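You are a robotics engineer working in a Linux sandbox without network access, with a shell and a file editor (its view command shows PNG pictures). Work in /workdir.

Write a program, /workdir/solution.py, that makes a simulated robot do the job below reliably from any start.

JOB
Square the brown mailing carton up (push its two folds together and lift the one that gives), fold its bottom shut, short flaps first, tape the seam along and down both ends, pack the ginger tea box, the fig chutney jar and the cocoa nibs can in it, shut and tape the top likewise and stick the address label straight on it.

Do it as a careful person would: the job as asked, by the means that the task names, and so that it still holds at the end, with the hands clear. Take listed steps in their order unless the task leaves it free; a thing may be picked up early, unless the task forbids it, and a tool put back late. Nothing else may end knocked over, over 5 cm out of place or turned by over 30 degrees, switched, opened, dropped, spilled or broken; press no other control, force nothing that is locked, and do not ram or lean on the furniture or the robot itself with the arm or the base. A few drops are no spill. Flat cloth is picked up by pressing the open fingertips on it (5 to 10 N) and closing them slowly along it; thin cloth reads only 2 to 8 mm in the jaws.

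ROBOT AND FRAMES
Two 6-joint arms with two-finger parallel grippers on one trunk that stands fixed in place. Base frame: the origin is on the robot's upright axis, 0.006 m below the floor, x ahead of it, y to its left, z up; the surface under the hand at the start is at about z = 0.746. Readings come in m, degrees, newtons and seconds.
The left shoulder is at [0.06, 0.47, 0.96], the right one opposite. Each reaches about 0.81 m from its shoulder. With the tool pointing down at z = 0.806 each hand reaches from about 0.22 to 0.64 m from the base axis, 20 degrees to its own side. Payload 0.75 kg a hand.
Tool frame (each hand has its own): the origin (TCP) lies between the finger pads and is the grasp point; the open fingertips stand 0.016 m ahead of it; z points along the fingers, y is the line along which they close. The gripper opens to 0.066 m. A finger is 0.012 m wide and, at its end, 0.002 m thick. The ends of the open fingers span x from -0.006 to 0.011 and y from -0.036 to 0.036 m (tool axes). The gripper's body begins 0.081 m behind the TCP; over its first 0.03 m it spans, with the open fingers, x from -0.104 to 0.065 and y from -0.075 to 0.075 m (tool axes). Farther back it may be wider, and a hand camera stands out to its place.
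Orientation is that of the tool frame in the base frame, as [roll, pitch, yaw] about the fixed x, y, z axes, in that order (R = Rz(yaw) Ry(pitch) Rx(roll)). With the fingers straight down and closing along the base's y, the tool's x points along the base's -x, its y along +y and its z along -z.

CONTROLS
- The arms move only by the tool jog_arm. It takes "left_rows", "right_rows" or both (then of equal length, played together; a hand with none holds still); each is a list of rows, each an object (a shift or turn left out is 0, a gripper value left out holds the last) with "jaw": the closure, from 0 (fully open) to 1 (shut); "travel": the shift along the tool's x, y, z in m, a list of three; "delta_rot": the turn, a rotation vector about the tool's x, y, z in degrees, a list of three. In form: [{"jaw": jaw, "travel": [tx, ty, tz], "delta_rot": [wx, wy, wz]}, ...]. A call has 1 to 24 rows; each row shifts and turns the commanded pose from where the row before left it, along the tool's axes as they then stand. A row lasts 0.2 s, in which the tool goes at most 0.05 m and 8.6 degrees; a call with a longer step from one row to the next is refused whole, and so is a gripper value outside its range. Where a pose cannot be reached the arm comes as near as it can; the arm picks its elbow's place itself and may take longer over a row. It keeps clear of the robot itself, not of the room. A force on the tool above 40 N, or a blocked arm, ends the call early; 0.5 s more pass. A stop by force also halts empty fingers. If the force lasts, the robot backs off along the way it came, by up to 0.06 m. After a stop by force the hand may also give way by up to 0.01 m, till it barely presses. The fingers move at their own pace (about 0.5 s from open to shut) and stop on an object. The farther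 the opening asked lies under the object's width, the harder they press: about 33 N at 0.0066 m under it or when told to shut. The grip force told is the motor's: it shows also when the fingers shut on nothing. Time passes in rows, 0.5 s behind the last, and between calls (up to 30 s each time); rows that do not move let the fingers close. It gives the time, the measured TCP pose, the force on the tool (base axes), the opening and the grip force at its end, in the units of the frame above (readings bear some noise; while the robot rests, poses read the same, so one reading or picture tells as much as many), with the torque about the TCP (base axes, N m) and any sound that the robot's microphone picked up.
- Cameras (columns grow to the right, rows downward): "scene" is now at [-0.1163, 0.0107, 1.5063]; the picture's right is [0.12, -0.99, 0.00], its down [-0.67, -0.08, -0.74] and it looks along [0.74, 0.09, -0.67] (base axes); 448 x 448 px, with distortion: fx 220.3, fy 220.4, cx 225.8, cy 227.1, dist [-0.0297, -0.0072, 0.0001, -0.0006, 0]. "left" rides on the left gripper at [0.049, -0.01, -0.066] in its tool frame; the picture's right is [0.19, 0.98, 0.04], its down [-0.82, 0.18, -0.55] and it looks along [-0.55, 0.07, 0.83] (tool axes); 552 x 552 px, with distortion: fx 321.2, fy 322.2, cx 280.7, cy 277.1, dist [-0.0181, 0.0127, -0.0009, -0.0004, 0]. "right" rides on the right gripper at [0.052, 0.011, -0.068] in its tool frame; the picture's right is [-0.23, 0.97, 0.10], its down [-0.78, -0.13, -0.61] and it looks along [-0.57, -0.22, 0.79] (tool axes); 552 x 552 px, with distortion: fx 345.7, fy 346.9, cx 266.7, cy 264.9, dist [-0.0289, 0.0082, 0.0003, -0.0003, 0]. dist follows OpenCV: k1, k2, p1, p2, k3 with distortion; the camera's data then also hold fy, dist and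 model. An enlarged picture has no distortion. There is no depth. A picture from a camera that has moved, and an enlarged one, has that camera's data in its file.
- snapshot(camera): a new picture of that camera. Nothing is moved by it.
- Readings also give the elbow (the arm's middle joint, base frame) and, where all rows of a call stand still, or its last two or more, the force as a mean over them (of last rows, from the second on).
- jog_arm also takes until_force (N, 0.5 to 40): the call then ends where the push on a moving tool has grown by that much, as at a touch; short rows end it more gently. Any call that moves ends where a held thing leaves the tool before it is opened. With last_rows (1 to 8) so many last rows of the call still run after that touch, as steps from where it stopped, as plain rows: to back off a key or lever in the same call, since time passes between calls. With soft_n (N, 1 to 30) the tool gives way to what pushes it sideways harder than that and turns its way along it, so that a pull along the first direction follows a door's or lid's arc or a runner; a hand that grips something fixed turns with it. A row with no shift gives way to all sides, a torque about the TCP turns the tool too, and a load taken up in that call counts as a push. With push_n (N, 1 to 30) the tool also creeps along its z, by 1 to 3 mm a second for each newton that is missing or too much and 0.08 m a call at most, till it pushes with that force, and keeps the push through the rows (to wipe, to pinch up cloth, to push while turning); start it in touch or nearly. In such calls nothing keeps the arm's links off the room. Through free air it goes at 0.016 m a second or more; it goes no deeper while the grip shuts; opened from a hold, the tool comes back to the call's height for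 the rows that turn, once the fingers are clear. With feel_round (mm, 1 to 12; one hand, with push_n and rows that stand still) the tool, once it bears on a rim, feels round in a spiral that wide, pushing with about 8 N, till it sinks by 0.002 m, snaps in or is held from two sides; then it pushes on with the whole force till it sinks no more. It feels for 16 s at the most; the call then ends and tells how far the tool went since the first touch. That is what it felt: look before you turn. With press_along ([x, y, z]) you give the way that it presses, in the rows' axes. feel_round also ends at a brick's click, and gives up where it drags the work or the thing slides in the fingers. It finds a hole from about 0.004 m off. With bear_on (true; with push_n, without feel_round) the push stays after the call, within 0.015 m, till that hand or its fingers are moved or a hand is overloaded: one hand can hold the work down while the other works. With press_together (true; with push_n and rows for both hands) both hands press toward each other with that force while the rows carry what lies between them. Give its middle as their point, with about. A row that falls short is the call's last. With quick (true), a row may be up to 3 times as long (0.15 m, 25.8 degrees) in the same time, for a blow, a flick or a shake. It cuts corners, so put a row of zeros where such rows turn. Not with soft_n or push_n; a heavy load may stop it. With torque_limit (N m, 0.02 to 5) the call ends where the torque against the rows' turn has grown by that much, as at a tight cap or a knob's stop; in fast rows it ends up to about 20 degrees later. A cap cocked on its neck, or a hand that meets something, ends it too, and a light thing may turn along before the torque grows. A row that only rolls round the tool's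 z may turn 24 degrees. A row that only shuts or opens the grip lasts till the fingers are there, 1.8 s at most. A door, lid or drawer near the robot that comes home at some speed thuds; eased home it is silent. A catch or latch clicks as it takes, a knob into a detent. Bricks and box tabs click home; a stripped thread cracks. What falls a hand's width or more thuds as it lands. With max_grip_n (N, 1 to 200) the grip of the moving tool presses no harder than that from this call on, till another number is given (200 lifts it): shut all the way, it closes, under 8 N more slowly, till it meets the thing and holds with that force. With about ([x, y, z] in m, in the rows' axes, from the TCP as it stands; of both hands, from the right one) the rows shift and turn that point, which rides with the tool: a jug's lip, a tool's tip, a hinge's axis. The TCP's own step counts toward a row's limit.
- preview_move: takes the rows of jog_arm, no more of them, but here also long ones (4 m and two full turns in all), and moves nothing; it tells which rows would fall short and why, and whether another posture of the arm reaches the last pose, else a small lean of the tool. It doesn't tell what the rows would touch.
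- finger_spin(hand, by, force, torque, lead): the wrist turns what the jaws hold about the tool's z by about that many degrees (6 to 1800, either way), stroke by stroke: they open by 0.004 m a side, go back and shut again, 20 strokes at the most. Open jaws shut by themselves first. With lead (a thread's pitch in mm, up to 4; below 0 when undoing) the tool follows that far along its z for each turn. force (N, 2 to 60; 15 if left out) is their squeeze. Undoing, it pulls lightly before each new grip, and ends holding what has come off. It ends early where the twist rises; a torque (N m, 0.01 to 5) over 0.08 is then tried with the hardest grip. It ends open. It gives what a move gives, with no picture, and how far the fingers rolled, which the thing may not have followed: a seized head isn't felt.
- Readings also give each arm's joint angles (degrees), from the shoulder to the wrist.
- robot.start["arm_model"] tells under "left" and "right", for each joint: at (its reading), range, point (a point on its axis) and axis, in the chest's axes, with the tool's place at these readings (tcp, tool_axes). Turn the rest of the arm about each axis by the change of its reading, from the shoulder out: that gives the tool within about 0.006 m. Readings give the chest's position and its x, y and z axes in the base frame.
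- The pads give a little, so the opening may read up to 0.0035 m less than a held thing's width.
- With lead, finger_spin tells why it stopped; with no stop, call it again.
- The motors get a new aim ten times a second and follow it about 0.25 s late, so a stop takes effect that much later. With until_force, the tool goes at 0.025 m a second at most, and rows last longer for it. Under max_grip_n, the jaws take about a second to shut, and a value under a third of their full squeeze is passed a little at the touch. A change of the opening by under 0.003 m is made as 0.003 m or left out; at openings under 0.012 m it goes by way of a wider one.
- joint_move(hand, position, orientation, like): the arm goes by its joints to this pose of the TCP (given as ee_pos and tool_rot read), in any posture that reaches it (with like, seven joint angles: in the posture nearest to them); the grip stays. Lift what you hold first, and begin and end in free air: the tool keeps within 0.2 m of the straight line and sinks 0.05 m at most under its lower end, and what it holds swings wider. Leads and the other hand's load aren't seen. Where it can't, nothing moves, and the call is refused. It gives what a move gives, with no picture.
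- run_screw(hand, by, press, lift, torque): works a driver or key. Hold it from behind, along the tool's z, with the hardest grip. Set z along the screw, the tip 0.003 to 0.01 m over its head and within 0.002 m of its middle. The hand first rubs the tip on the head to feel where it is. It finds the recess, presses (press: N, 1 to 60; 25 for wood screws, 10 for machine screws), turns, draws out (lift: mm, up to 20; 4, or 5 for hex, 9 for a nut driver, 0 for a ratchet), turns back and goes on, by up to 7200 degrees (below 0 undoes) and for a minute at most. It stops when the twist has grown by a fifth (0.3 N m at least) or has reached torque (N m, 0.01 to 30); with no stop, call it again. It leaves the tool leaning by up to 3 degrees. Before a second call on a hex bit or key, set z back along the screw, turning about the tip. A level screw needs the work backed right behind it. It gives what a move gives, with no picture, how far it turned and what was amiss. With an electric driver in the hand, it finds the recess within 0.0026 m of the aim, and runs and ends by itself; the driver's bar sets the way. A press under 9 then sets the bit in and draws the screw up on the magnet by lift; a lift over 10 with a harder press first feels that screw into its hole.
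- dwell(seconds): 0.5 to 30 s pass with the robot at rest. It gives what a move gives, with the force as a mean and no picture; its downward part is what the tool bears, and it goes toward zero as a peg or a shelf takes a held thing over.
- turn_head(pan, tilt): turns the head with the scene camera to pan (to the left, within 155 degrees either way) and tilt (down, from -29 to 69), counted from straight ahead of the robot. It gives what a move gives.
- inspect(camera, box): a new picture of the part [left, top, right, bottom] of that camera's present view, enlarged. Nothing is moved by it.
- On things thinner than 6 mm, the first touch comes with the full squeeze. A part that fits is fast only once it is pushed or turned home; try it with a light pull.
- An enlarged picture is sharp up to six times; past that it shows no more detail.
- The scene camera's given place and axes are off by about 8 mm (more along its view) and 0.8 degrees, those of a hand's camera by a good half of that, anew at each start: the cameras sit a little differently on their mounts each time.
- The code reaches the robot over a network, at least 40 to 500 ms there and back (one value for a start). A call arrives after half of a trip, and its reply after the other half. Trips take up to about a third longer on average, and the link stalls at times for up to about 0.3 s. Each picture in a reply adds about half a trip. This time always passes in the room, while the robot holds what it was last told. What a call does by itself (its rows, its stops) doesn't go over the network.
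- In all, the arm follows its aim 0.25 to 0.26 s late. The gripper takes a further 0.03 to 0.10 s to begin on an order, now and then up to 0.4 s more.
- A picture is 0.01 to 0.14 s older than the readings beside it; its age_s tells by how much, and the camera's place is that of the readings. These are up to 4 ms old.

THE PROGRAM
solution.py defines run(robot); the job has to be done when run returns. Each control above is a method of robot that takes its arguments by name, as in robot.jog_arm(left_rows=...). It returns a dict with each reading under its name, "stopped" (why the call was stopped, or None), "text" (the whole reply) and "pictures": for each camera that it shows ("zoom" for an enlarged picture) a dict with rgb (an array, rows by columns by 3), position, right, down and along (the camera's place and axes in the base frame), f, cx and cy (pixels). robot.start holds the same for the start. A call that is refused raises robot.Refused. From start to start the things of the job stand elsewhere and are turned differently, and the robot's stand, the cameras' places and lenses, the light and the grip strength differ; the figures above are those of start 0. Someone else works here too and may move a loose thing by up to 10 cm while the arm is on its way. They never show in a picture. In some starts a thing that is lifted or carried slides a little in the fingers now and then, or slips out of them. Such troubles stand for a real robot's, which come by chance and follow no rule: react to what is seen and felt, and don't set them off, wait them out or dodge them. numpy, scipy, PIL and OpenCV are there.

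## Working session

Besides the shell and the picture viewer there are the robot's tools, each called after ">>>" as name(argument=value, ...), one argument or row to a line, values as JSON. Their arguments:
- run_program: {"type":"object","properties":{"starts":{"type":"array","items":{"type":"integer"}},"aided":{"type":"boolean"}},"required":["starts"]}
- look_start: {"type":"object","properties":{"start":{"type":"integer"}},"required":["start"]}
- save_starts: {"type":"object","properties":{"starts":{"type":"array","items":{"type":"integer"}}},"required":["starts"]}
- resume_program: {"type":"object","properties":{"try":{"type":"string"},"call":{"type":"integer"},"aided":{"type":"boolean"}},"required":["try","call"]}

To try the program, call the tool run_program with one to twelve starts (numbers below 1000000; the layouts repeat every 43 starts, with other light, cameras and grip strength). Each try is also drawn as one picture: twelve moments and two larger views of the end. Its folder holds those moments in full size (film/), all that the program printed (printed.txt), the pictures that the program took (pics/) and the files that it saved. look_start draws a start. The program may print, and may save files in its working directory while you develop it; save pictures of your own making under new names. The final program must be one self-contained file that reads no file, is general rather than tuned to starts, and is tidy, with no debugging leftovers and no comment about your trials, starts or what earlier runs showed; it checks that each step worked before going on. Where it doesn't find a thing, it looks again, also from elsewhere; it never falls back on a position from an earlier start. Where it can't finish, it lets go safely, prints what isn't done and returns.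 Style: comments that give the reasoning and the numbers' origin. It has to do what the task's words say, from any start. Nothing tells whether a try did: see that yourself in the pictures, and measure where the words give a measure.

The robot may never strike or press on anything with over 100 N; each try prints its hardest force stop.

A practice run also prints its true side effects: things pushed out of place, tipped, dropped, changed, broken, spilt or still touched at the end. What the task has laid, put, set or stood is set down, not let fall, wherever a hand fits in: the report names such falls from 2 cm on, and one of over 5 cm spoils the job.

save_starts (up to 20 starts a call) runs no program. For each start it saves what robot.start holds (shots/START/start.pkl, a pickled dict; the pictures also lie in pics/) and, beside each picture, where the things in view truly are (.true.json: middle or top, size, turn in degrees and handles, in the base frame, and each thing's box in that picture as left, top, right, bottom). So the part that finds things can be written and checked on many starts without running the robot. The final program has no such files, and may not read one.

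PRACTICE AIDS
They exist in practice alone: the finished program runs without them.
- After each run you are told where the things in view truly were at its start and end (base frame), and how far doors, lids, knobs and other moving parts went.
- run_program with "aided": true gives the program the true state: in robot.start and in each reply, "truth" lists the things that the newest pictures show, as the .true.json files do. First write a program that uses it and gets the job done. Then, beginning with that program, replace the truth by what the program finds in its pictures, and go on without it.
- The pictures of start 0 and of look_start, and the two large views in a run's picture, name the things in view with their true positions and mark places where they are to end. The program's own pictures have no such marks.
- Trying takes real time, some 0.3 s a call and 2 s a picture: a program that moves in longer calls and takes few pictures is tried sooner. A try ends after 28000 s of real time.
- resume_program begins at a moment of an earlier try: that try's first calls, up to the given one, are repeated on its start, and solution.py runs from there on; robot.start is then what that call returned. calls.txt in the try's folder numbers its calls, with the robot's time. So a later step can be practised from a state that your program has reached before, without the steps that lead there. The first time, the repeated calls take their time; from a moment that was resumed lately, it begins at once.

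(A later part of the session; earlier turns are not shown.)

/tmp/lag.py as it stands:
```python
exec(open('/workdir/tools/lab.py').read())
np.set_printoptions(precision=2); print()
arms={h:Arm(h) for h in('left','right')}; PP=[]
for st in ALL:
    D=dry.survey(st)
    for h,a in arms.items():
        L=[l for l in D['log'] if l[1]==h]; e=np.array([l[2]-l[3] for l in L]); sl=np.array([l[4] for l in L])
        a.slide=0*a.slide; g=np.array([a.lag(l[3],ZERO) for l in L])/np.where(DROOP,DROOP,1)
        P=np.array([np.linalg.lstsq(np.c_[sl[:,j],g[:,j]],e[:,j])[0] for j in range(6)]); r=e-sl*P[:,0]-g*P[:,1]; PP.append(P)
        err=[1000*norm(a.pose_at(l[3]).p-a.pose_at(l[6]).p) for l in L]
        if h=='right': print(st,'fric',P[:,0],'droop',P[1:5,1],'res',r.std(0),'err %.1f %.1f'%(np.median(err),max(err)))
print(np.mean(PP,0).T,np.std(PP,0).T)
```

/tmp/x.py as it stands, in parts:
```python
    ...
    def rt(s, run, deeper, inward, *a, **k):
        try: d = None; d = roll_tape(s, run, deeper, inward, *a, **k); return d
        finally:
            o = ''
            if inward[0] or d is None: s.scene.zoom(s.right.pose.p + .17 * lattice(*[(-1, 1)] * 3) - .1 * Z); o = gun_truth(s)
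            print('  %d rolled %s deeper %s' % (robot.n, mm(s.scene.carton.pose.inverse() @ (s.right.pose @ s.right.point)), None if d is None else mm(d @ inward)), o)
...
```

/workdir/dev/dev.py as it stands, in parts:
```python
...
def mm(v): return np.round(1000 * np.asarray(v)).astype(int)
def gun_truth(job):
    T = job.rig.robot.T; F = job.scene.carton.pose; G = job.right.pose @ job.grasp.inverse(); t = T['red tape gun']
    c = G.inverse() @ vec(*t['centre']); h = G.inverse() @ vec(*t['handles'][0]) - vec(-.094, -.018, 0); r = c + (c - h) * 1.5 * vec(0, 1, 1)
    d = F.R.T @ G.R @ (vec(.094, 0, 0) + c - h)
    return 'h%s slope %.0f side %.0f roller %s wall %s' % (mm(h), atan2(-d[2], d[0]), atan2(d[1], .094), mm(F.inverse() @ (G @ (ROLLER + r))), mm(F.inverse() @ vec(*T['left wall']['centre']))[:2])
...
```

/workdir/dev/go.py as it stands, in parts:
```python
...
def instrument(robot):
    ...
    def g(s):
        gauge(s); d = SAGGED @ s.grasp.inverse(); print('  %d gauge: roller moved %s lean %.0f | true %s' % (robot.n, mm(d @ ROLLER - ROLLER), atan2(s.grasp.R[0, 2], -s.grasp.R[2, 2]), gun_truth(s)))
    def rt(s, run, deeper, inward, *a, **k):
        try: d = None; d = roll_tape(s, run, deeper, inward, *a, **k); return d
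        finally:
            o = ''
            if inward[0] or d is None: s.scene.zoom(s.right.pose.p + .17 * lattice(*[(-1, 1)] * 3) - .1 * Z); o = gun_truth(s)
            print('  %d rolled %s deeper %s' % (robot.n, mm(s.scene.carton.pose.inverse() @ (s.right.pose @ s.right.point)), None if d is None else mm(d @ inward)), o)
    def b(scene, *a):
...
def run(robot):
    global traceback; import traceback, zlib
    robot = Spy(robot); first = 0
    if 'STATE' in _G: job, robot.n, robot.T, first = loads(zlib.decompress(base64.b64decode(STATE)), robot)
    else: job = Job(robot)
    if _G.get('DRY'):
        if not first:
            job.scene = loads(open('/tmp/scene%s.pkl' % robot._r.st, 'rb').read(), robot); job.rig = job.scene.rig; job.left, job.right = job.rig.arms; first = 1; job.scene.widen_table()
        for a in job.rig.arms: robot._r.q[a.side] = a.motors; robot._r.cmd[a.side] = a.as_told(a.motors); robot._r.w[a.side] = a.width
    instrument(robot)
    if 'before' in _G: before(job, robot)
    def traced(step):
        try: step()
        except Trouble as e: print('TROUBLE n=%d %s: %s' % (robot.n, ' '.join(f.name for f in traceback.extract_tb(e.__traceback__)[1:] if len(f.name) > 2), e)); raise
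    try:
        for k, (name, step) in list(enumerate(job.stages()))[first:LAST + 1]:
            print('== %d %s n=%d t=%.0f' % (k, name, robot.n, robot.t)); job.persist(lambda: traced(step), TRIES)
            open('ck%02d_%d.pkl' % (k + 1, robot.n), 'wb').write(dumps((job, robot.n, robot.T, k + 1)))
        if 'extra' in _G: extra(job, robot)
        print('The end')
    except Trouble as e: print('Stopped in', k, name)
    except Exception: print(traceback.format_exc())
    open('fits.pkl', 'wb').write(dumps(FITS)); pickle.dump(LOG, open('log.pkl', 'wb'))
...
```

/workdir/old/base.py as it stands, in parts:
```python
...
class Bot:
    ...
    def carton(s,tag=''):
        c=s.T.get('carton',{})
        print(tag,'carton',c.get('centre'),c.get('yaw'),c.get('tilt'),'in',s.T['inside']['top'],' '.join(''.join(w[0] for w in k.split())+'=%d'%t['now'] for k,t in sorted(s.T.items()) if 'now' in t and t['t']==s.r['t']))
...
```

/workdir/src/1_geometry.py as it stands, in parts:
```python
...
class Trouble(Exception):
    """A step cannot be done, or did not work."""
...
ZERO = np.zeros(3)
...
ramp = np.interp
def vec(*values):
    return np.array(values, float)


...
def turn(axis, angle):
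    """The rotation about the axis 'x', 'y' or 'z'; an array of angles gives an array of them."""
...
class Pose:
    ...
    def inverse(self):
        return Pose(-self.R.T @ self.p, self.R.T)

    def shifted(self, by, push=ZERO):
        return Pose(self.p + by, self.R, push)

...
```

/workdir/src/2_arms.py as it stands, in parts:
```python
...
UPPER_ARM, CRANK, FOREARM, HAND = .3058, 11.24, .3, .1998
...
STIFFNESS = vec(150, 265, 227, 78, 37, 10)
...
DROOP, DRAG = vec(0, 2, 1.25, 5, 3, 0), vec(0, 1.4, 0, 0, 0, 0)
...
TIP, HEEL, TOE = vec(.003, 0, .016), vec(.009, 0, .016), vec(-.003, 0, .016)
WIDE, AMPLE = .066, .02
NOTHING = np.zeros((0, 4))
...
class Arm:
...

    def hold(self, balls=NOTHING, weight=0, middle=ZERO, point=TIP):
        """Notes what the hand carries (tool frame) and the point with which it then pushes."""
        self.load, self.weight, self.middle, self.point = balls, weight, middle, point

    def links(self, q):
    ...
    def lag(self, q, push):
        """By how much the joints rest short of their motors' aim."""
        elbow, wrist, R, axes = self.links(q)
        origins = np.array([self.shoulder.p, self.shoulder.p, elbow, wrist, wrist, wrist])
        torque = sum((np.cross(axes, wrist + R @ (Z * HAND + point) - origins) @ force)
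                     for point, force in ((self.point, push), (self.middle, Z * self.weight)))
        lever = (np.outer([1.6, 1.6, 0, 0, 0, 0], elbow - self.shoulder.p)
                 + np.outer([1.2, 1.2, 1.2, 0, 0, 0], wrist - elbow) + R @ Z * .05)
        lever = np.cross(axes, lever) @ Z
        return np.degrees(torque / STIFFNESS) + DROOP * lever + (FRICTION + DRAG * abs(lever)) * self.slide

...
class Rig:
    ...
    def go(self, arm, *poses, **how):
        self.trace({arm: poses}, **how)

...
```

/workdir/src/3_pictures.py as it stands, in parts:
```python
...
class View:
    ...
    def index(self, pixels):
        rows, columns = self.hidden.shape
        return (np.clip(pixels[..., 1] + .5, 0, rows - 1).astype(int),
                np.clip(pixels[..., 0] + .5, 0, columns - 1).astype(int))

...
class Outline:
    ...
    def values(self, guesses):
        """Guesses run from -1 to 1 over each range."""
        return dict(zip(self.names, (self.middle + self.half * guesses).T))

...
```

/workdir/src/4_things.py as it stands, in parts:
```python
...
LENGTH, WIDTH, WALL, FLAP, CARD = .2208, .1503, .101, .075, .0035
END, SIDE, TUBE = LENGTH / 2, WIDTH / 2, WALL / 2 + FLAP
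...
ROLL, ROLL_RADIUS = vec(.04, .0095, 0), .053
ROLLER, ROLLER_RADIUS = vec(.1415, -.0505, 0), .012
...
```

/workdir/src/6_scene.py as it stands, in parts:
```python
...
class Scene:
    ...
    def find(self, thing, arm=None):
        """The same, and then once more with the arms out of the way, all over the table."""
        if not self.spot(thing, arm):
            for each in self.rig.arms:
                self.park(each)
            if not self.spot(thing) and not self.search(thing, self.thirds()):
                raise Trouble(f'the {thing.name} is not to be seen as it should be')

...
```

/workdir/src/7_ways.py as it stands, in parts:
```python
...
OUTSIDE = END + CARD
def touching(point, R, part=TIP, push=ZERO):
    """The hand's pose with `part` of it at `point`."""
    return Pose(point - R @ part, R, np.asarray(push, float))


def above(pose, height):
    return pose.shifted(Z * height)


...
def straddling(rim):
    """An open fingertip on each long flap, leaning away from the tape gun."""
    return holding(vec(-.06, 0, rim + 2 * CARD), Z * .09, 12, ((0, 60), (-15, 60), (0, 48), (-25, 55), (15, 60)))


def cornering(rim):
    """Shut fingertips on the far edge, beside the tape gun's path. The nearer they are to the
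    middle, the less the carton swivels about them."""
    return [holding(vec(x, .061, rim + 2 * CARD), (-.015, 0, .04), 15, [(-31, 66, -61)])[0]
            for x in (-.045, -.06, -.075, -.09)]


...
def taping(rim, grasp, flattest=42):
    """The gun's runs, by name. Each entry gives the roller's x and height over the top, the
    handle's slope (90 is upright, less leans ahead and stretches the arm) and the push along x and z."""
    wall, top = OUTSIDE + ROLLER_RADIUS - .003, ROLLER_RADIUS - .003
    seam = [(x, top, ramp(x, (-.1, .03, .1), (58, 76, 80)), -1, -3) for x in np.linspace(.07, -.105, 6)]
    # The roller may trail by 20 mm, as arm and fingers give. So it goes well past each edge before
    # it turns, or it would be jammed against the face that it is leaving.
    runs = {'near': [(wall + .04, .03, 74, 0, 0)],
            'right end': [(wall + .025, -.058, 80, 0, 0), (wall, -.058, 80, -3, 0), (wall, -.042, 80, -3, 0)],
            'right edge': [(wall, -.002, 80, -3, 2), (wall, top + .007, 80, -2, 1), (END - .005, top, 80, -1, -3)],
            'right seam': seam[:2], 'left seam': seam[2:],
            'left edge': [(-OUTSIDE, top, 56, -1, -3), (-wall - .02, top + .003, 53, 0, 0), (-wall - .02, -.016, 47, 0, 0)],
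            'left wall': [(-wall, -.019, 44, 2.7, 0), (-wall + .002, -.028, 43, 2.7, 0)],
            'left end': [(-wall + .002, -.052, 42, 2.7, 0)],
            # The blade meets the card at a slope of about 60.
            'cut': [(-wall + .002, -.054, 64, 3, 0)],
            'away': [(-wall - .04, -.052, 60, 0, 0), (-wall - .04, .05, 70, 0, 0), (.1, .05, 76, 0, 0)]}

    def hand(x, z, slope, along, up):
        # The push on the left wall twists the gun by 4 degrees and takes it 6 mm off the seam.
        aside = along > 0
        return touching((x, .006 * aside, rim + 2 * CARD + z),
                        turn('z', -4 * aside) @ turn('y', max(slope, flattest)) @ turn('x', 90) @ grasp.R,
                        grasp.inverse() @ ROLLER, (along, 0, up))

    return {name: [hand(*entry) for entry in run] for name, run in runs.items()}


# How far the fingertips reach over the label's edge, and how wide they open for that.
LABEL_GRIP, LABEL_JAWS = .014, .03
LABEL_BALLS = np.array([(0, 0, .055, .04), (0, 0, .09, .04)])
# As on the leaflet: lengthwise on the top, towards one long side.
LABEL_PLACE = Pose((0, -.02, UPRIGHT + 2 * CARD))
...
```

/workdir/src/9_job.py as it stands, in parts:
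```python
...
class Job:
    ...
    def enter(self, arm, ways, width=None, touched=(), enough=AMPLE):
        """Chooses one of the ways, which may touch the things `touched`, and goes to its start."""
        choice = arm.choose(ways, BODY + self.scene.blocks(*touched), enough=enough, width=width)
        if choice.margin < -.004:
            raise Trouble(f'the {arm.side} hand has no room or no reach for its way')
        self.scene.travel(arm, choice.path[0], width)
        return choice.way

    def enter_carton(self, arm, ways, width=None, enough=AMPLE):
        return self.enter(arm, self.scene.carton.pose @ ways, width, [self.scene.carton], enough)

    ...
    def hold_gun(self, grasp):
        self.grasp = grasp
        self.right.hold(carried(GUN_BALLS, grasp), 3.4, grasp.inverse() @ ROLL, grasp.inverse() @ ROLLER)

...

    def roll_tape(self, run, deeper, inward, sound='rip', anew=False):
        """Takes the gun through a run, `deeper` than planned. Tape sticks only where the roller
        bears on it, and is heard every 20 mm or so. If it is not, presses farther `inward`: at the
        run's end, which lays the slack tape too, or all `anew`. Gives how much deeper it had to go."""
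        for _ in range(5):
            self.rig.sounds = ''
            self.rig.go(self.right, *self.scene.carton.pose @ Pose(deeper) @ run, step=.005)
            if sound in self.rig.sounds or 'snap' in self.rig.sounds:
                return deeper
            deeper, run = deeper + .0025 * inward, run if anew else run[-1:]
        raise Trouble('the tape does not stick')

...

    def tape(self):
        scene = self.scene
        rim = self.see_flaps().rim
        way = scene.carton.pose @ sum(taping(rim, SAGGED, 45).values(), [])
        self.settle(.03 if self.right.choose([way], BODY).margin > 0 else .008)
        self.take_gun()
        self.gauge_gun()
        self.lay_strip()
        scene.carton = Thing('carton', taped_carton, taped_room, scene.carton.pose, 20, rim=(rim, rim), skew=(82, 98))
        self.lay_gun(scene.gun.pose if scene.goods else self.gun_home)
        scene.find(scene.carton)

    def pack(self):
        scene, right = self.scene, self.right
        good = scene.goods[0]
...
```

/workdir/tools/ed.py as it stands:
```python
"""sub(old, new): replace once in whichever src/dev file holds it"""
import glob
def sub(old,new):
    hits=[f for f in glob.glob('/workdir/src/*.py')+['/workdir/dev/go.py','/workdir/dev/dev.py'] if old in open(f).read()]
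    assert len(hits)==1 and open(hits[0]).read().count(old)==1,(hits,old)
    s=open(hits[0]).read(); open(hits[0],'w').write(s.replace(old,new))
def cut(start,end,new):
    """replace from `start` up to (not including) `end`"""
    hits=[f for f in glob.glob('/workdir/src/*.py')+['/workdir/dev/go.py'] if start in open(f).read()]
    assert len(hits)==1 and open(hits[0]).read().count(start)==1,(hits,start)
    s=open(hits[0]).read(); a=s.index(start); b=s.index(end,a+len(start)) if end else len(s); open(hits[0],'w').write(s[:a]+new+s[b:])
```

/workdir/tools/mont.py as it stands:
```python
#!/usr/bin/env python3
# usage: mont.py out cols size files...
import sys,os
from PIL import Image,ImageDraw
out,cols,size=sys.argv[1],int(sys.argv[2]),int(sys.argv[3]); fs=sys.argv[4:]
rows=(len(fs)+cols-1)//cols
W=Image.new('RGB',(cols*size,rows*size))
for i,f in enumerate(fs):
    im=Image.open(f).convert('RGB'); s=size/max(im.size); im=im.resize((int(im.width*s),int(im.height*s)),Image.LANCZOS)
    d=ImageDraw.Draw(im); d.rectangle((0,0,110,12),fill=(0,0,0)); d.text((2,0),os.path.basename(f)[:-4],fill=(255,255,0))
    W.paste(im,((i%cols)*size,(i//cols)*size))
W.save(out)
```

```bash
cd /workdir && sed -n 160,175p runs/083_start2/calls.txt | cut -c1-200; cat study/lag.py; grep -n "rolled\|gauge\|TROUBLE" runs/083_start[15]/log.txt | cut -c6-190 | grep -v "deeper 0 $"; grep -n "HANDLE\|ROLLER" src/4_things.py
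```

```text
160 461.8 s jog_arm
161 467.4 s jog_arm
162 473.2 s jog_arm
163 476.6 s jog_arm
164 476.8 s inspect
165 481.8 s jog_arm
166 485.5 s jog_arm
167 491.1 s jog_arm
168 493.6 s jog_arm
169 499.1 s jog_arm
170 500.5 s jog_arm
171 500.7 s inspect
172 504.8 s jog_arm
173 507.3 s jog_arm
174 509.9 s jog_arm
175 511.8 s jog_arm
import sys,glob; sys.path.insert(0,'/workdir/tools'); import lab; from lab import *
run,ck,a0,a1=sys.argv[1:5]
job,n,T,k=loads(open(ck,'rb').read()); F=job.scene.carton.pose; a=job.right
if not a.weight: job.hold_gun(SAGGED)
for n,side,m,r,sl,push,q,w,f in pickle.load(open(run+'/log.pkl','rb')):
    if side=='right' and int(a0)<=n<=int(a1):
        a.slide=sl; q=q+a.offset; l0=a.lag(q,ZERO); ux=a.lag(q,F.R@X)-l0; d=m-r-l0
        print(n,'aim',mm(F.inverse()@(a.pose_at(q)@a.point)),'read',mm(F.inverse()@(a.pose_at(r+a.offset)@a.point)),'push',np.round(F.R.T@push,1),'lag',np.round(d,1),'F6 %.1f'%(d[5]/ux[5]))
print('per N',np.round(ux,2),np.round(q))
083_start1/log.txt:53:  173 gauge: roller moved [0 0 3] lean 36 | true centre [0 8 7] handle [1 5 6] roller [204 -71 183] wall [-106   -5]
083_start1/log.txt:54:  184 rolled [109   4 136] deeper None centre [ 4 11  2] handle [7 3 6] roller [132   8 135] wall [-106   -5]
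083_start1/log.txt:55:TROUBLE n=184 tape lay_strip roll_tape: the tape does not stick
083_start1/log.txt:61:  211 gauge: roller moved [1 0 2] lean 37 | true centre [-1  5  8] handle [0 6 6] roller [197 -70 185] wall [-106   -6]
083_start1/log.txt:63:  222 rolled [108   2 136] deeper 10 centre [ 3 10  2] handle [6 3 6] roller [130   6 137] wall [-106   -6]
083_start1/log.txt:77:  233 rolled [-112    1  185] deeper 2 
083_start1/log.txt:79:  236 rolled [-133    0  147] deeper 0 centre [8 5 1] handle [ 9  4 -2] roller [-124   -8  145] wall [-106   -7]
083_start1/log.txt:81:  238 rolled [-132    0  125] deeper 0 centre [8 5 2] handle [ 9  4 -2] roller [-123   -7  124] wall [-106   -7]
083_start1/log.txt:83:  240 rolled [-136    0  133] deeper 0 centre [7 4 2] handle [ 7  6 -1] roller [-133   -7  127] wall [-105   -8]
083_start1/log.txt:122:  356 gauge: roller moved [ 5  0 -9] lean 38 | true centre [ 0  4 10] handle [-1  6  8] roller [188 -66 182] wall [-107   -7]
083_start1/log.txt:125:  363 rolled [118  -1  62] deeper 0 centre [3 8 8] handle [4 5 6] roller [130 -11  62] wall [-107   -7]
083_start1/log.txt:141:  376 rolled [-127   -3   76] deeper 0 centre [6 4 4] handle [ 7  5 -2] roller [-123  -16   73] wall [-105   -7]
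083_start1/log.txt:143:  378 rolled [-126   -3   52] deeper 0 centre [5 4 4] handle [ 7  5 -3] roller [-122  -18   50] wall [-105   -7]
083_start1/log.txt:145:  380 rolled [-120    1   60] deeper 0 centre [5 0 6] handle [ 4 11 -1] roller [-134  -16   48] wall [-105   -7]
083_start1/log.txt:151:TROUBLE n=391 label take_label park travel travel _logged_play play: a move was stopped: stopped in row 3 (left hand): the force on the tool passed its limit at 4
083_start1/log.txt:158:TROUBLE n=401 label take_label trace _logged_play play: a move was stopped: stopped in row 9 (left hand): the force on the tool passed its limit at 40 N (the read
083_start1/log.txt:162:TROUBLE n=411 label take_label trace _logged_play play: a move was stopped: stopped in row 4 (left hand): the force on the tool passed its limit at 40 N (the read
083_start5/log.txt:25:TROUBLE n=79 square_up make_room clear lay_gun put_down trace _logged_play play: a move was stopped: stopped in row 16 (right hand): the force on the tool passed i
083_start5/log.txt:101:  239 gauge: roller moved [-3  0 -4] lean 37 | true centre [ 2 -2 -2] handle [ 3 -1 -4] roller [183  -8 190] wall [-114   -1]
083_start5/log.txt:104:  249 rolled [117   2 137] deeper 0 centre [ 0 -1 -1] handle [ 1 -4 -3] roller [122   0 138] wall [-114   -1]
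083_start5/log.txt:120:  262 rolled [-125    0  148] deeper 0 centre [ 0 -3  3] handle [ 0 -2 -2] roller [-129  -10  145] wall [-113   -1]
083_start5/log.txt:122:  264 rolled [-124   -1  123] deeper 0 centre [-1 -4  3] handle [ 0 -1 -2] roller [-130  -11  118] wall [-113   -1]
083_start5/log.txt:124:  266 rolled [-120    2  133] deeper 0 centre [ 1 -9  5] handle [ 1  6 -3] roller [-148  -12  118] wall [-113   -1]
083_start5/log.txt:166:  378 gauge: roller moved [0 0 0] lean 36 | true centre [ -7  -2 -39] handle [ -5  -1 -22] roller [173  63 197] wall [-114    0]
083_start5/log.txt:167:  392 rolled [112  -3  61] deeper None centre [ -5   1 -36] handle [ -3  -5 -26] roller [122  49  67] wall [-114    0]
083_start5/log.txt:168:TROUBLE n=392 tape lay_strip roll_tape: the tape does not stick
083_start5/log.txt:181:  434 gauge: roller moved [-4  0 -5] lean 38 | true centre [ 2 -2 -3] handle [ 3 -1 -5] roller [181   6 192] wall [-115   -3]
083_start5/log.txt:184:  444 rolled [117  -1  61] deeper 0 centre [ 1  0 -3] handle [ 2 -3 -3] roller [121   2  61] wall [-115   -3]
083_start5/log.txt:200:  457 rolled [-128    0   78] deeper 0 centre [-1 -2  1] handle [ 0 -1 -3] roller [-132   -7   75] wall [-115   -3]
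083_start5/log.txt:202:  459 rolled [-123   11   76] deeper 0 centre [ 10 -15   6] handle [ 11 -11  -7] roller [-130  -14   53] wall [-115   -3]
083_start5/log.txt:207:TROUBLE n=473 tape lay_gun find park travel travel _logged_play play: a move was stopped: stopped in row 2 (left hand): the force on the tool passed its limit at 
083_start5/log.txt:218:TROUBLE n=483 tape settle roll enter travel travel _logged_play play: a move was stopped: stopped in row 7 (left hand): the force on the tool passed its limit at 
15:ROLLER, ROLLER_RADIUS = vec(.1415, -.0505, 0), .012
16:HANDLE = vec(-.042, -.017, -.006)       # where it is gripped, close behind the roll
17:IN_JAWS = Pose(HANDLE, turn('x', -90))  # z from jaw to jaw: it can only slide in x, y and yaw
97:            *[face(*circle(*ROLLER[:2], GUN_HALF, ROLLER_RADIUS), colour='dark')] * 2,
```

```bash
cd /workdir && cat src/1_geometry.py | sed -n 1,144p; cat src/6_scene.py
```

```text
"""Squares up a flat mailing carton, shuts and tapes its bottom, packs three goods, shuts and
tapes its top and labels it.

Lengths are in m, angles in degrees and forces in N, in the base frame unless said otherwise.
Sizes of the robot come from its description and arm model; sizes of the carton, the tape gun
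and the label feeder are those of the articles, measured in calibrated pictures.

From top to bottom: geometry, the arms, pictures, finding things, calibration, the hands' poses
for each step, choosing where to work, and the job.
"""
import contextlib
import copy
import functools
import itertools
from types import SimpleNamespace

import cv2
import numpy as np
from scipy.spatial.transform import Rotation


class Trouble(Exception):
    """A step cannot be done, or did not work."""


class Astray(Trouble):
    """An arm did not take the posture that was meant."""


# ---------------------------------------------------------------------------------- geometry

X, Y, Z = np.eye(3)
ZERO = np.zeros(3)
norm = np.linalg.norm
ramp = np.interp


def vec(*values):
    return np.array(values, float)


def unit(v):
    return v / (norm(v, axis=-1, keepdims=True) + 1e-12)


def sin(angle):
    return np.sin(np.radians(angle))


def cos(angle):
    return np.cos(np.radians(angle))


def atan2(y, x):
    return np.degrees(np.arctan2(y, x))


def wrapped(angle, period=360):
    return (angle + period / 2) % period - period / 2


def heading(yaw):
    return np.stack([cos(yaw), sin(yaw), 0 * cos(yaw)], -1)


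def turn(axis, angle):
    """The rotation about the axis 'x', 'y' or 'z'; an array of angles gives an array of them."""
    k = 'xyz'.index(axis)
    i, j = (k + 1) % 3, (k + 2) % 3
    R = np.zeros(np.shape(angle) + (3, 3))
    R[..., k, k] = 1
    R[..., i, i] = R[..., j, j] = cos(angle)
    R[..., j, i] = sin(angle)
    R[..., i, j] = -R[..., j, i]
    return R


def twist(vector):
    return cv2.Rodrigues(np.radians(vector))[0]


def twist_of(R):
    return Rotation.from_matrix(R).as_rotvec(degrees=True)


def tool(yaw, tilt, spin=0):
    """The tool's axes with the fingers `tilt` off straight down, pointing towards `yaw`.
    Without `spin` the jaws close level and the hand's bulky side (-x) is the upper one."""
    return turn('z', yaw) @ turn('y', 180 - tilt) @ turn('z', spin)


class Pose:
    """A place `p` with axes `R`; for a hand also the force `push` that it exerts there."""

    def __init__(self, p=ZERO, R=np.eye(3), push=ZERO):
        self.p, self.R, self.push = np.asarray(p, float), R, push

    def __matmul__(self, other):
        """Carries a pose, a list of them or points from this frame into its parent."""
        if isinstance(other, Pose):
            return Pose(self.p + self.R @ other.p, self.R @ other.R, self.R @ other.push)
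        if isinstance(other, list):
            return [self @ item for item in other]
        return self.p + other @ self.R.T

    def inverse(self):
        return Pose(-self.R.T @ self.p, self.R.T)

    def shifted(self, by, push=ZERO):
        return Pose(self.p + by, self.R, push)

    def toward(self, other, shares):
        spin = twist_of(self.R.T @ other.R)
        return [Pose(self.p + (other.p - self.p) * s, self.R @ twist(spin * s),
                     self.push + (other.push - self.push) * s) for s in shares]

    @property
    def yaw(self):
        return atan2(self.R[1, 0], self.R[0, 0])


def standing(p, yaw):
    return Pose(p, turn('z', yaw))


def block(frame, low, high):
    """An obstacle between two corners given in `frame`: (pose of its middle, half sizes)."""
    return frame @ Pose(np.add(low, high) / 2), np.subtract(high, low) / 2


def distance_to(blocks, points):
    """How far each point is from the nearest block; negative inside one."""
    least = np.full(points.shape[:-1], 1.0)
    for pose, half in blocks:
        out = np.abs((points - pose.p) @ pose.R) - half
        outside = np.sqrt((np.maximum(out, 0) ** 2).sum(-1))
        least = np.minimum(least, outside + np.minimum(out.max(-1), 0))
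    return least


def lattice(*axes):
    return np.array(list(itertools.product(*axes)), float)


# ---------------------------------------------------------------------------- finding things

# Postures in which each hand's camera looks at the middle of the table from 0.2 to 0.3 m, with
# all joints as different as can be, so that their errors can be told apart.
LOOKOUTS = {
    'left': [(-57, 7, 101, 32, 52, 117), (-70, 1, 145, 93, 48, -5), (-61, 8, 112, -37, 36, -45),
             (-35, -20, 144, -68, 30, -71), (-56, 6, 123, -148, -24, -148),
             (2, 6, 137, 120, -72, -153), (-34, 7, 104, 143, -52, 63)],
    'right': [(-22, 7, 134, 59, 81, 11), (-1, 2, 116, 11, 58, -134), (-31, -12, 143, -122, -35, -96),
              (40, 8, 98, -154, -64, -80), (55, -3, 145, -117, 34, -4),
              (40, -20, 143, -18, 53, 81), (49, 7, 107, 148, -80, 137)]}
# High up and to the side, where an arm hides nothing from the scene camera.
PARKS = {'left': (.3, .47, 1.06), 'right': (.25, -.65, 1.08)}
# An outline that is really there lies on edges for at least this share of its length.
SURE = .66


class Scene:
    """What is where on the table, as the cameras show it."""

    def __init__(self, rig):
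        self.rig = rig
        self.table, self.seat, self.top = .742, Pose(), None     # until they are calibrated
        self.whole = None
        self.carton = self.gun = self.feeder = self.leaflet = None
        self.goods = []
        # Until the things are found, keep above anything as tall as the goods, and out of the
        # far middle of the table, where a leaflet stands up.
        self.unknown = [block(Pose(), (.1, -1.2, .5), (1.3, .8, .83)),
                        block(Pose(), (.55, -.7, .7), (1, .12, 1.02))]

    def blocks(self, *but):
        things = [self.carton, self.gun, self.feeder, self.leaflet, *self.goods]
        return self.unknown or [part for thing in things if thing not in but for part in thing.blocks()]

    def travel(self, arm, posture, width=None, but=()):
        top = block(Pose(), (0, -1.5, 0), (1.5, 1.5, self.table))
        self.rig.travel(arm, posture, [top, *BODY, *self.blocks(*but)], width)

    def park(self, arm):
        self.travel(arm, arm.solve([Pose(PARKS[arm.side], tool(0, 0))], 1)[0][0])

    def zoom(self, points):
        """The part of the scene camera's view that holds the points, enlarged six times at most."""
        pixels = self.whole.project(np.reshape(points, (-1, 3)))
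        size = len(self.whole.rgb)
        half = np.clip(np.ptp(pixels, axis=0).max() / 2 + 7, size / 12, size / 2)
        middle = np.clip((pixels.min(0) + pixels.max(0)) / 2, half, size - half)
        box = np.rint([*middle - half, *middle + half]).astype(int).tolist()
        view = View(self.rig.call('inspect', camera='scene', box=box)['pictures']['zoom'])
        view.camera = view.camera @ self.seat
        for arm in self.rig.arms:
            middles, radii = arm.balls(arm.read + arm.offset, load=NOTHING)
            view.hide(BODY, middles[0], radii)
        return view

    def hand_view(self, arm):
        view = View(self.rig.call('inspect', camera=arm.side, box=[16, 16, 536, 536])['pictures']['zoom'])
        view.camera = arm.camera(view.camera, arm.read)
        middles, radii = arm.balls(arm.read + arm.offset, load=NOTHING)
        view.hide((), middles[0], radii)
        return view

    def thirds(self):
        """The table within the arms' reach, in three overlapping parts: frame and picture of each."""
        frames = [Pose((.44, y, self.table)) for y in (.12, -.22, -.58)]
        return [(frame, self.zoom(frame @ lattice((-.24, .26), (-.23, .23), (0,)))) for frame in frames]

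    def tour(self):
        """A shot from each lookout."""
        shots = []
        for arm in self.rig.arms:
            for posture in LOOKOUTS[arm.side]:
                self.travel(arm, vec(*posture))
                shots.append((self.hand_view(arm), arm, arm.read))
            self.park(arm)
        return shots

    def outline(self, thing, frame, reach, turned):
        yaw = {'yaw': turned} if thing.turned else {}
        return Outline(thing.model, frame, x=reach, y=reach, **yaw, **thing.sizes)

    def look(self, thing, frame, reach=.02, turned=8, arm=None):
        """How a thing is seen near `frame`, by the scene camera or by that of an arm."""
        outline = self.outline(thing, frame, reach, turned)
        return outline.fit([self.hand_view(arm) if arm else self.zoom(outline.extent)])

    def peek(self, thing, frame):
        """The same, seen from 0.33 m by the camera of a free hand that reaches there."""
        ways = [[Pose(frame.p, tool(yaw, tilt)) @ Pose((.13, 0, -.21))] for tilt in (0, 20) for yaw in range(0, 360, 45)]
        for arm in self.rig.arms:
            choice = arm.choose(ways, BODY + self.blocks(), self.rig.other(arm), width=WIDE)
            if choice.margin > .005 and not len(arm.load):
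                self.travel(arm, choice.path[0], WIDE)
                seen = self.look(thing, frame, arm=arm)
                self.park(arm)
                return seen
        return self.look(thing, frame)

    def guesses(self, thing, parts):
        """The likeliest place in each part of the table, the best first."""
        guesses = [self.outline(thing, Pose((*frame.p[:2], thing.pose.p[2]), thing.pose.R), .26,
                                thing.turned).fit([view]) for frame, view in parts]
        return sorted(guesses, key=lambda guess: -guess.quality)

    def search(self, thing, parts):
        """Looks closely at these places, also from elsewhere, till the thing is there."""
        for look, guess in itertools.product([self.look, self.peek], self.guesses(thing, parts)):
            seen = look(thing, guess.pose)
            if seen.quality > SURE:
                thing.seen = seen
                return True
        return False

    def spot(self, thing, arm=None):
        """Looks for a thing where it should be, and failing that, round about."""
        seen = self.look(thing, thing.pose, arm=arm)
        if seen.quality < SURE:
            seen = self.look(thing, self.look(thing, thing.pose, .13, 40).pose)
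        if seen.quality >= SURE:
            thing.seen = seen
        return seen.quality >= SURE

    def find(self, thing, arm=None):
        """The same, and then once more with the arms out of the way, all over the table."""
        if not self.spot(thing, arm):
            for each in self.rig.arms:
                self.park(each)
            if not self.spot(thing) and not self.search(thing, self.thirds()):
                raise Trouble(f'the {thing.name} is not to be seen as it should be')

    def on_table(self, points):
        """How far the outermost point lies within the part of the table that is known."""
        return min(cv2.pointPolygonTest(self.top, point[:2].tolist(), True) for point in points)

    def survey(self):
        """Calibrates cameras and arms, and finds the things."""
        for arm in self.rig.arms:
            self.rig.anchor(arm)
            self.park(arm)
        self.rig.call('turn_head', pan=-15, tilt=52)
        self.whole = View(self.rig.call('snapshot', camera='scene')['pictures']['scene'])
        parts = self.thirds()
        self.carton = Thing('carton', flat_carton, flat_room, standing(Z * self.table, -90), 50)
        self.carton.seen = max((self.look(self.carton, guess.pose) for guess in self.guesses(self.carton, parts)),
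                               key=lambda seen: seen.quality)
        x, y, _ = (self.carton.pose.inverse() @ np.dstack([GROUND, 0 * GROUND[..., 0]])).transpose(2, 0, 1)
        relief = ramp(x, (-END, WIDTH - END, WIDTH + END), (.0075, .0128, .0128), 0, 0) * (abs(y) < TUBE)
        shots = [(view, None, None) for _, view in parts] + self.tour()
        self.table, self.seat, self.top = calibrate(shots, self.rig.arms, self.table, relief, self.rig.dice)

        facing = standing(Z * self.table, -90)
        self.carton.seen.pose = facing
        self.gun = Thing('tape gun', tape_gun, gun_room, facing.shifted(Z * GUN_HALF), 180)
        self.feeder = Thing('label feeder', feeder, feeder_room, facing, 80)
        self.leaflet = Thing('leaflet', leaflet, leaflet_room, Pose(facing.p), 30)
        self.goods = [
            Thing('ginger tea box', tea_box, goods_room, facing, 90,
                  length=(.075, .098), width=(.038, .052), height=(.052, .07)),
            Thing('cocoa nibs can', can, goods_room, facing, None, width=(.046, .062), height=(.062, .084)),
            Thing('fig chutney jar', jar, goods_room, facing, None, width=(.05, .054), height=(.064, .068))]
        parts = self.thirds()
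        for thing in (self.carton, self.gun, self.feeder, self.leaflet, *self.goods):
            if not self.search(thing, parts) and not self.search(thing, self.thirds()):
                raise Trouble(f'the {thing.name} is nowhere to be seen')
        self.unknown = []
        self.widen_table()

    def widen_table(self):
        """The calibration has seen the table's front part; adds the rest, up to its side edges."""
        outline = Outline(table_sides, self.leaflet.pose, y=.15, yaw=14)
        seen = outline.fit([self.zoom(outline.extent)])
        if seen.quality > SURE:
            front = ((self.top[:, 0] - seen.pose.p[:2]) @ seen.pose.R[:2, 0]).min()
            corners = seen.pose @ lattice((front + .05, .1), (.02 - TABLE_HALF, TABLE_HALF - .02), (0,))
            self.top = cv2.convexHull(np.float32(np.vstack([self.top[:, 0], corners[:, :2]])))
```

```bash
cd /workdir && python3 - <<'P'
import sys; sys.path.insert(0,'tools')
from ed import *
sub("""    def hold(self, balls=NOTHING, weight=0, middle=ZERO, point=TIP):
        \"\"\"Notes what the hand carries (tool frame) and the point with which it then pushes.\"\"\"
        self.load, self.weight, self.middle, self.point = balls, weight, middle, point
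""","""    def hold(self, balls=NOTHING, weight=0, middle=ZERO, point=TIP, give=0):
        \"\"\"Notes what the hand carries (tool frame), the point with which it then pushes, and how
        far a push twists it between the jaws (rad / N m).\"\"\"
        self.load, self.weight, self.middle, self.point, self.give = balls, weight, middle, point, give
""")
sub("""        torque = sum((np.cross(axes, wrist + R @ (Z * HAND + point) - origins) @ force)
                     for point, force in ((self.point, push), (self.middle, Z * self.weight)))
""","""        pushing, bearing = (np.cross(axes, wrist + R @ (Z * HAND + point) - origins) @ force
                            for point, force in ((self.point, push), (self.middle, Z * self.weight)))
        flex = (pushing + bearing) / STIFFNESS + pushing * vec(0, 0, 0, 0, 0, self.give)
""")
sub("np.degrees(torque / STIFFNESS) + DROOP","np.degrees(flex) + DROOP")
sub("grasp.inverse() @ ROLL, grasp.inverse() @ ROLLER)","grasp.inverse() @ ROLL, grasp.inverse() @ ROLLER, .23)")
sub("(-.015, 0, .04), 15, [(-31, 66, -61)])","(-.015, 0, .04), 8.5, [(-31, 66, -61)])")
cut("    wall, top = OUTSIDE + ROLLER_RADIUS - .003, ROLLER_RADIUS - .003","\n\n\n# How far the fingertips reach over","""    wall, top = OUTSIDE + ROLLER_RADIUS - .001, ROLLER_RADIUS - .003
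    seam = [(x, top, ramp(x, (-.1, .03, .1), (58, 76, 80)), -1, -3) for x in np.linspace(.07, -.105, 6)]
    # The roller may trail by 20 mm, as arm and fingers give. So it goes well past each edge before
    # it turns, or it would be jammed against the face that it is leaving.
    runs = {'near': [(wall + .04, .03, 74, 0, 0), (wall + .025, -.058, 82, 0, 0)],
            # At a slope under 78 the gun's frame would bear on the top edge instead.
            'right end': [(wall, -.058, 82, -2.6, 0), (wall, -.034, 82, -2.6, 0)],
            'right edge': [(wall, -.002, 82, -2.6, 2), (wall, top + .007, 80, -1.3, 1), (END - .005, top, 80, -1, -3)],
            'right seam': seam[:2], 'left seam': seam[2:],
            'left edge': [(-OUTSIDE, top, 56, -1, -3), (-wall - .02, top + .003, 53, 0, 0), (-wall - .02, -.016, 47, 0, 0)],
            'left wall': [(-wall, -.02, 44, 2.4, 0), (-wall, -.033, 43, 2.4, 0)],
            'left end': [(-wall, -.054, 42, 2.4, 0)],
            # The blade meets the card at a slope of about 60.
            'cut': [(-wall, -.056, 66, 2.4, 0)],
            'away': [(-wall - .04, -.052, 60, 0, 0), (-wall - .04, .05, 70, 0, 0), (.1, .05, 76, 0, 0)]}
    return {name: [touching((x, 0, rim + 2 * CARD + z), turn('y', max(slope, flattest)) @ turn('x', 90) @ grasp.R,
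                            grasp.inverse() @ ROLLER, (along, 0, up)) for x, z, slope, along, up in run]
            for name, run in runs.items()}""")
cut("    def roll_tape(self","    def tape(self)",'''    def roll_tape(self, run, inward, harder=0, sound='rip', anew=False):
        """Takes the gun through a run, pressing `inward` by some notches `harder` than planned. Tape
        sticks only where the roller bears on it, and is heard every 20 mm or so. If it is not, adds
        a notch: at the run's end, which lays the slack tape too, or all `anew`. Gives the notches."""
        for harder in range(harder, harder + 4):
            since = len(self.rig.sounds)
            way = [pose.shifted(.0012 * harder * inward, pose.push + .4 * harder * inward) for pose in run]
            self.rig.go(self.right, *self.scene.carton.pose @ way, step=.005)
            if any(word in self.rig.sounds[since:] for word in (sound, 'snap')):
                return harder
            run = run if anew else run[-1:]
        raise Trouble('the tape does not stick')

    def lay_strip(self):
        """Tells whether the strip has run in one piece from the right wall to down the left one."""
        rig, scene, left, right = self.rig, self.scene, self.left, self.right
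        frame, rim = scene.carton.pose, scene.carton.seen.rim
        rig.go(left, *self.enter_carton(left, straddling(rim), WIDE)[1:], step=.008)
        options = [taping(rim, self.grasp, flattest) for flattest in (42, 45, 48)]
        ways = [frame @ sum(runs.values(), []) for runs in options]
        runs = options[ways.index(self.enter(right, ways, touched=[scene.carton, scene.gun], enough=.001))]
        rig.go(right, frame @ runs['near'][1], step=.012)
        self.roll_tape(runs['right edge'], -X, self.roll_tape(runs['right end'], -X, anew=True))
        rig.sounds, harder = '', 0
        for pose in runs['right seam']:
            harder = self.roll_tape([pose], -Z, harder)
        # The tape holds the flaps by now, so the left hand can get out of its path.
        rig.go(left, above(left.aim, .04).shifted(frame.R @ (-.04, 0, 0)))
        rig.go(left, *self.enter_carton(left, cornering(rim), 0, .006)[1:], step=.008)
        for pose in runs['left seam']:
            harder = self.roll_tape([pose], -Z, harder)
        rig.go(right, *frame @ runs['left edge'], step=.005)
        harder = self.roll_tape(runs['left wall'], X)
        whole = 'snap' not in rig.sounds
        harder = self.roll_tape(runs['left end'], X, harder)
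        jammed = (right.pose @ right.point - right.aim @ right.point)[2] > .02
        if not rig.sounds.endswith('snap'):
            self.roll_tape(runs['cut'], X, harder, 'snap')
        rig.go(right, *frame @ runs['away'], step=.012)
        rig.go(left, above(left.aim, .05))
        return whole and not jammed

''')
sub("""        self.lay_strip()
        scene.carton = Thing""","""        whole = self.lay_strip()
        scene.carton = Thing""")
sub("""else self.gun_home)
        scene.find(scene.carton)
""","""else self.gun_home)
        scene.find(scene.carton)
        if not whole:
            raise Trouble('the tape has not run in one piece')
""")
sub("""    def rt(s, run, deeper, inward, *a, **k):
        try: d = None; d = roll_tape(s, run, deeper, inward, *a, **k); return d""","""    def rt(s, run, inward, *a, **k):
        try: d = None; d = roll_tape(s, run, inward, *a, **k); return d""")
sub("None if d is None else mm(d @ inward)), o)","d), o, 'w%.1f' % (1000 * s.right.width))")
sub("rolled %s deeper %s'","rolled %s harder %s'")
sub("| true %s' % (robot.n,","| grip %s true %s' % (robot.n,")
sub("-s.grasp.R[2, 2]), gun_truth(s)))","-s.grasp.R[2, 2]), robot.last.get('right_finger_force'), gun_truth(s)))")
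sub("    try:\n        for k, (name, step) in list(","    k = name = None\n    try:\n        for k, (name, step) in list(")
P
python3 tools/mont.py /tmp/m.jpg 3 500 runs/083_start5/fit239_held_gun.jpg runs/083_start5/fit378_held_gun.jpg runs/083_start5/fit434_held_gun.jpg; sed -n 1,193p src/4_things.py
```

```text
# -------------------------------------------------------------------------------- the things

# The carton. Its frame lies on the table under its middle, with x along the long walls, from
# the left hand to the right one, and y away from the robot. While it is flat or lies open on
# its side, that is the middle of the long wall that it rests on.
LENGTH, WIDTH, WALL, FLAP, CARD = .2208, .1503, .101, .075, .0035
END, SIDE, TUBE = LENGTH / 2, WIDTH / 2, WALL / 2 + FLAP
FLAT = 2        # the angle at which its short walls lie while it is flat
# Its rim, the height of the upper short flaps' creases, when it stands on its open top flaps
# and when it stands on its shut bottom. The long flaps' creases lie one thickness higher.
BOTTOM_UP, UPRIGHT = TUBE + WALL / 2 - CARD, WALL - CARD
# The tape gun, lying on its side: x from the handle to the nose, z up from the tape's middle.
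GUN_HALF = .029
ROLL, ROLL_RADIUS = vec(.04, .0095, 0), .053
ROLLER, ROLLER_RADIUS = vec(.1415, -.0505, 0), .012
HANDLE = vec(-.042, -.017, -.006)       # where it is gripped, close behind the roll
IN_JAWS = Pose(HANDLE, turn('x', -90))  # z from jaw to jaw: it can only slide in x, y and yaw
# The label lies on the feeder's top and juts out at its -y side.
FEEDER_TOP, LABEL_WIDTH, LABEL_LENGTH, LABEL_EDGE = .075, .076, .114, -.083
TABLE_HALF = .6


def face(*corners, colour=None):
    return colour, [*corners, corners[0]]


def line(*corners):
    return None, corners


def rectangle(x0, x1, y0, y1, z):
    return [(x0, y0, z), (x1, y0, z), (x1, y1, z), (x0, y1, z)]


def circle(x, y, z, radius, angles=range(0, 360, 20)):
    return [(x + radius * cos(angle), y + radius * sin(angle), z) for angle in angles]


def walls(x0, x1, y0, y1, z0, z1):
    low, high = rectangle(x0, x1, y0, y1, z0), rectangle(x0, x1, y0, y1, z1)
    return [face(low[k - 1], low[k], high[k], high[k - 1]) for k in range(4)]


def cuboid(x0, x1, y0, y1, z0, z1, colour=None):
    return [face(*rectangle(x0, x1, y0, y1, z1), colour=colour), *walls(x0, x1, y0, y1, z0, z1)]


def flat_carton():
    """The upper layer: a short wall and a long one, with slots between their flaps."""
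    crease, short = WIDTH - END, TUBE - CARD
    return [line(*[(x, y * side, z) for x, y, z in corners]) for side in (1, -1) for corners in (
        [(-END, 0, .007), (-END, WALL / 2, .007), (CARD - END, WALL / 2, .008), (CARD - END, short, .008),
         (crease - CARD, short, .013), (crease - CARD, WALL / 2, .013)],
        [(crease + CARD, WALL / 2, .013), (crease + CARD, TUBE, .013), (END + WIDTH - CARD, TUBE, .013),
         (END + WIDTH - CARD, WALL / 2, .013), (END + WIDTH, WALL / 2, .013), (END + WIDTH, 0, .013)])]


def lying_carton(skew, near):
    """On a long wall, with the short walls raised to the angle `skew`; its near end is at y = near."""
    shift, top = WIDTH * cos(skew), WIDTH * sin(skew) + CARD
    left, right = shift - END, shift + END
    return [line((left, near, top), (-END, near, 0), (END, near, 0), (right, near, top)),
            face(*rectangle(left, right, near, TUBE, top)),
            face((-END, near, 0), (left, near, top), (left, TUBE, top), (-END, TUBE, 0))]


def skewed(lines, skew):
    return [line(*[(x + y * cos(skew), y, z) for x, y, z in corners]) for _, corners in lines]


def standing_carton(rim, skew, **folds):
    """`folds` tells by how much each of the upper flaps in view is folded in."""
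    def flap(angle, out, half, height, yaw):
        tip = out - FLAP * sin(angle), height + FLAP * cos(angle)
        return line(*[(x * cos(yaw) - y * sin(yaw), x * sin(yaw) + y * cos(yaw), z) for y, x, z in (
            (-half, out, height), (-half, *tip), (half, *tip), (half, out, height))])

    short, long = (END, SIDE - CARD, rim), (SIDE, END - CARD, rim + CARD)
    creases = {'left': (*short, 180), 'right': (*short, 0), 'near': (*long, -90), 'far': (*long, 90)}
    return skewed([line((-END, SIDE, rim), (-END, SIDE, 0), (-END, -SIDE, 0), (END, -SIDE, 0), (END, -SIDE, rim)),
                   line((-END, -SIDE, 0), (-END, -SIDE, rim)),
                   *[flap(angle, *creases[name]) for name, angle in folds.items()]], skew)


def taped_carton(rim, skew):
    """With both edges of the tape, along the top and down the end that the scene camera sees."""
    end, side, top = END + CARD / 2, SIDE + CARD / 2, rim + 2 * CARD
    return skewed([line((-end, side, top), (-end, side, 0), (-end, -side, 0), (end, -side, 0), (end, -side, top)),
                   line((-end, -side, 0), *rectangle(-end, end, -side, side, top), (-end, -side, top)),
                   *[line((-end, y, top - .035), (-end, y, top), (end, y, top)) for y in (-.024, .024)]], skew)


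def tape_gun():
    return [face(*circle(*ROLL[:2], .025, ROLL_RADIUS)),
            face(*circle(*ROLL[:2], .025, .037), colour='red'),
            # The small roller tells most about the turn when the handle is hidden: it counts twice.
            *[face(*circle(*ROLLER[:2], GUN_HALF, ROLLER_RADIUS), colour='dark')] * 2,
            *cuboid(-.1535, -.022, -.028, -.006, -.02, .012)]


def held_gun(flex=0):
    """The gun in the frame IN_JAWS; the fingers let it give sideways by the angle `flex`."""
    return [face(*[(x + z * sin(flex), y, z - x * sin(flex)) for x, y, z in IN_JAWS.inverse() @ np.array(corners[1:])],
                 colour=colour) for colour, corners in tape_gun()]


def label():
    return [face(*rectangle(-LABEL_LENGTH / 2, LABEL_LENGTH / 2, -LABEL_WIDTH / 2, LABEL_WIDTH / 2, 0), colour='pale')]


def feeder():
    top = rectangle(-LABEL_WIDTH / 2, LABEL_WIDTH / 2, LABEL_EDGE, LABEL_EDGE + LABEL_LENGTH, FEEDER_TOP)
    return [*cuboid(-.059, .059, -.05, .0565, 0, FEEDER_TOP, 'dark'), *[face(*top, colour='pale')] * 2]


def leaflet():
    return [face((0, .212, 0), (0, -.212, 0), (.151, -.212, .263), (.151, .212, .263), colour='pale')]


def table_sides():
    return [line((-.25, y, 0), (.3, y, 0)) for y in (-TABLE_HALF, TABLE_HALF)]


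def tea_box(length, width, height):
    return cuboid(-length / 2, length / 2, -width / 2, width / 2, 0, height, 'red')


def round_body(radius, height):
    """The sides and the rounded foot of an upright cylinder, seen from its -x side."""
    return line((0, radius, height), *circle(0, 0, .0045, radius, range(90, 271, 20)), (0, -radius, height))


def jar(width, height):
    return [face(*circle(0, 0, height, .42 * width), colour='yellow'), round_body(width / 2, .65 * height)]


def can(width, height):
    return [face(*circle(0, 0, height, width / 2), colour='pale'), round_body(width / 2, height)]


class Thing:
    """Something on the table: its model, the room that it takes (a function of what was seen),
    how far it may be turned (None if it is round), the ranges of its sizes, and how it was last
    seen or is expected."""

    def __init__(self, name, model, room, pose, turned, **sizes):
        self.name, self.model, self.room, self.turned, self.sizes = name, model, room, turned, sizes
        self.seen = SimpleNamespace(pose=pose, **{size: np.mean(span) for size, span in sizes.items()})

    @property
    def pose(self):
        return self.seen.pose

    def blocks(self, pose=None):
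        return [((pose or self.pose) @ middle, half) for middle, half in self.room(self.seen)]


def flat_room(_):
    return [block(Pose(), (-END, -TUBE, 0), (END + WIDTH, TUBE, .013))]


def lying_room(seen):
    shift = WIDTH * cos(seen.skew)
    return [block(Pose(), (min(shift, 0) - END, seen.near, 0), (max(shift, 0) + END, TUBE, WIDTH + CARD))]


def standing_room(seen):
    top = seen.rim + 2 * CARD + FLAP * cos(min(seen.near, seen.far))
    return [block(Pose(), (-END, -SIDE, 0), (END, SIDE, top))]


def taped_room(seen):
    return [block(Pose(), (-END, -SIDE, 0), (END, SIDE, seen.rim + 2 * CARD))]


def gun_room(_):
    return [block(Pose(), (-.154, -.03, -.029), (-.01, .03, .013)),
            block(Pose(), (-.014, -.045, -.029), (.094, .063, .029)),
            block(Pose(), (.09, -.063, -.029), (.154, 0, .029))]


def feeder_room(_):
    return [block(Pose(), (-.06, -.052, 0), (.06, .058, FEEDER_TOP)),
            block(Pose(), (-.04, LABEL_EDGE, .07), (.04, 0, FEEDER_TOP))]


def leaflet_room(_):
    return [block(Pose(R=turn('y', 30)), (0, -.212, 0), (.15, .212, .305))]


def goods_room(seen):
    length = getattr(seen, 'length', seen.width)
    return [block(Pose(), (-length / 2, -seen.width / 2, 0), (length / 2, seen.width / 2, seen.height))]
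```

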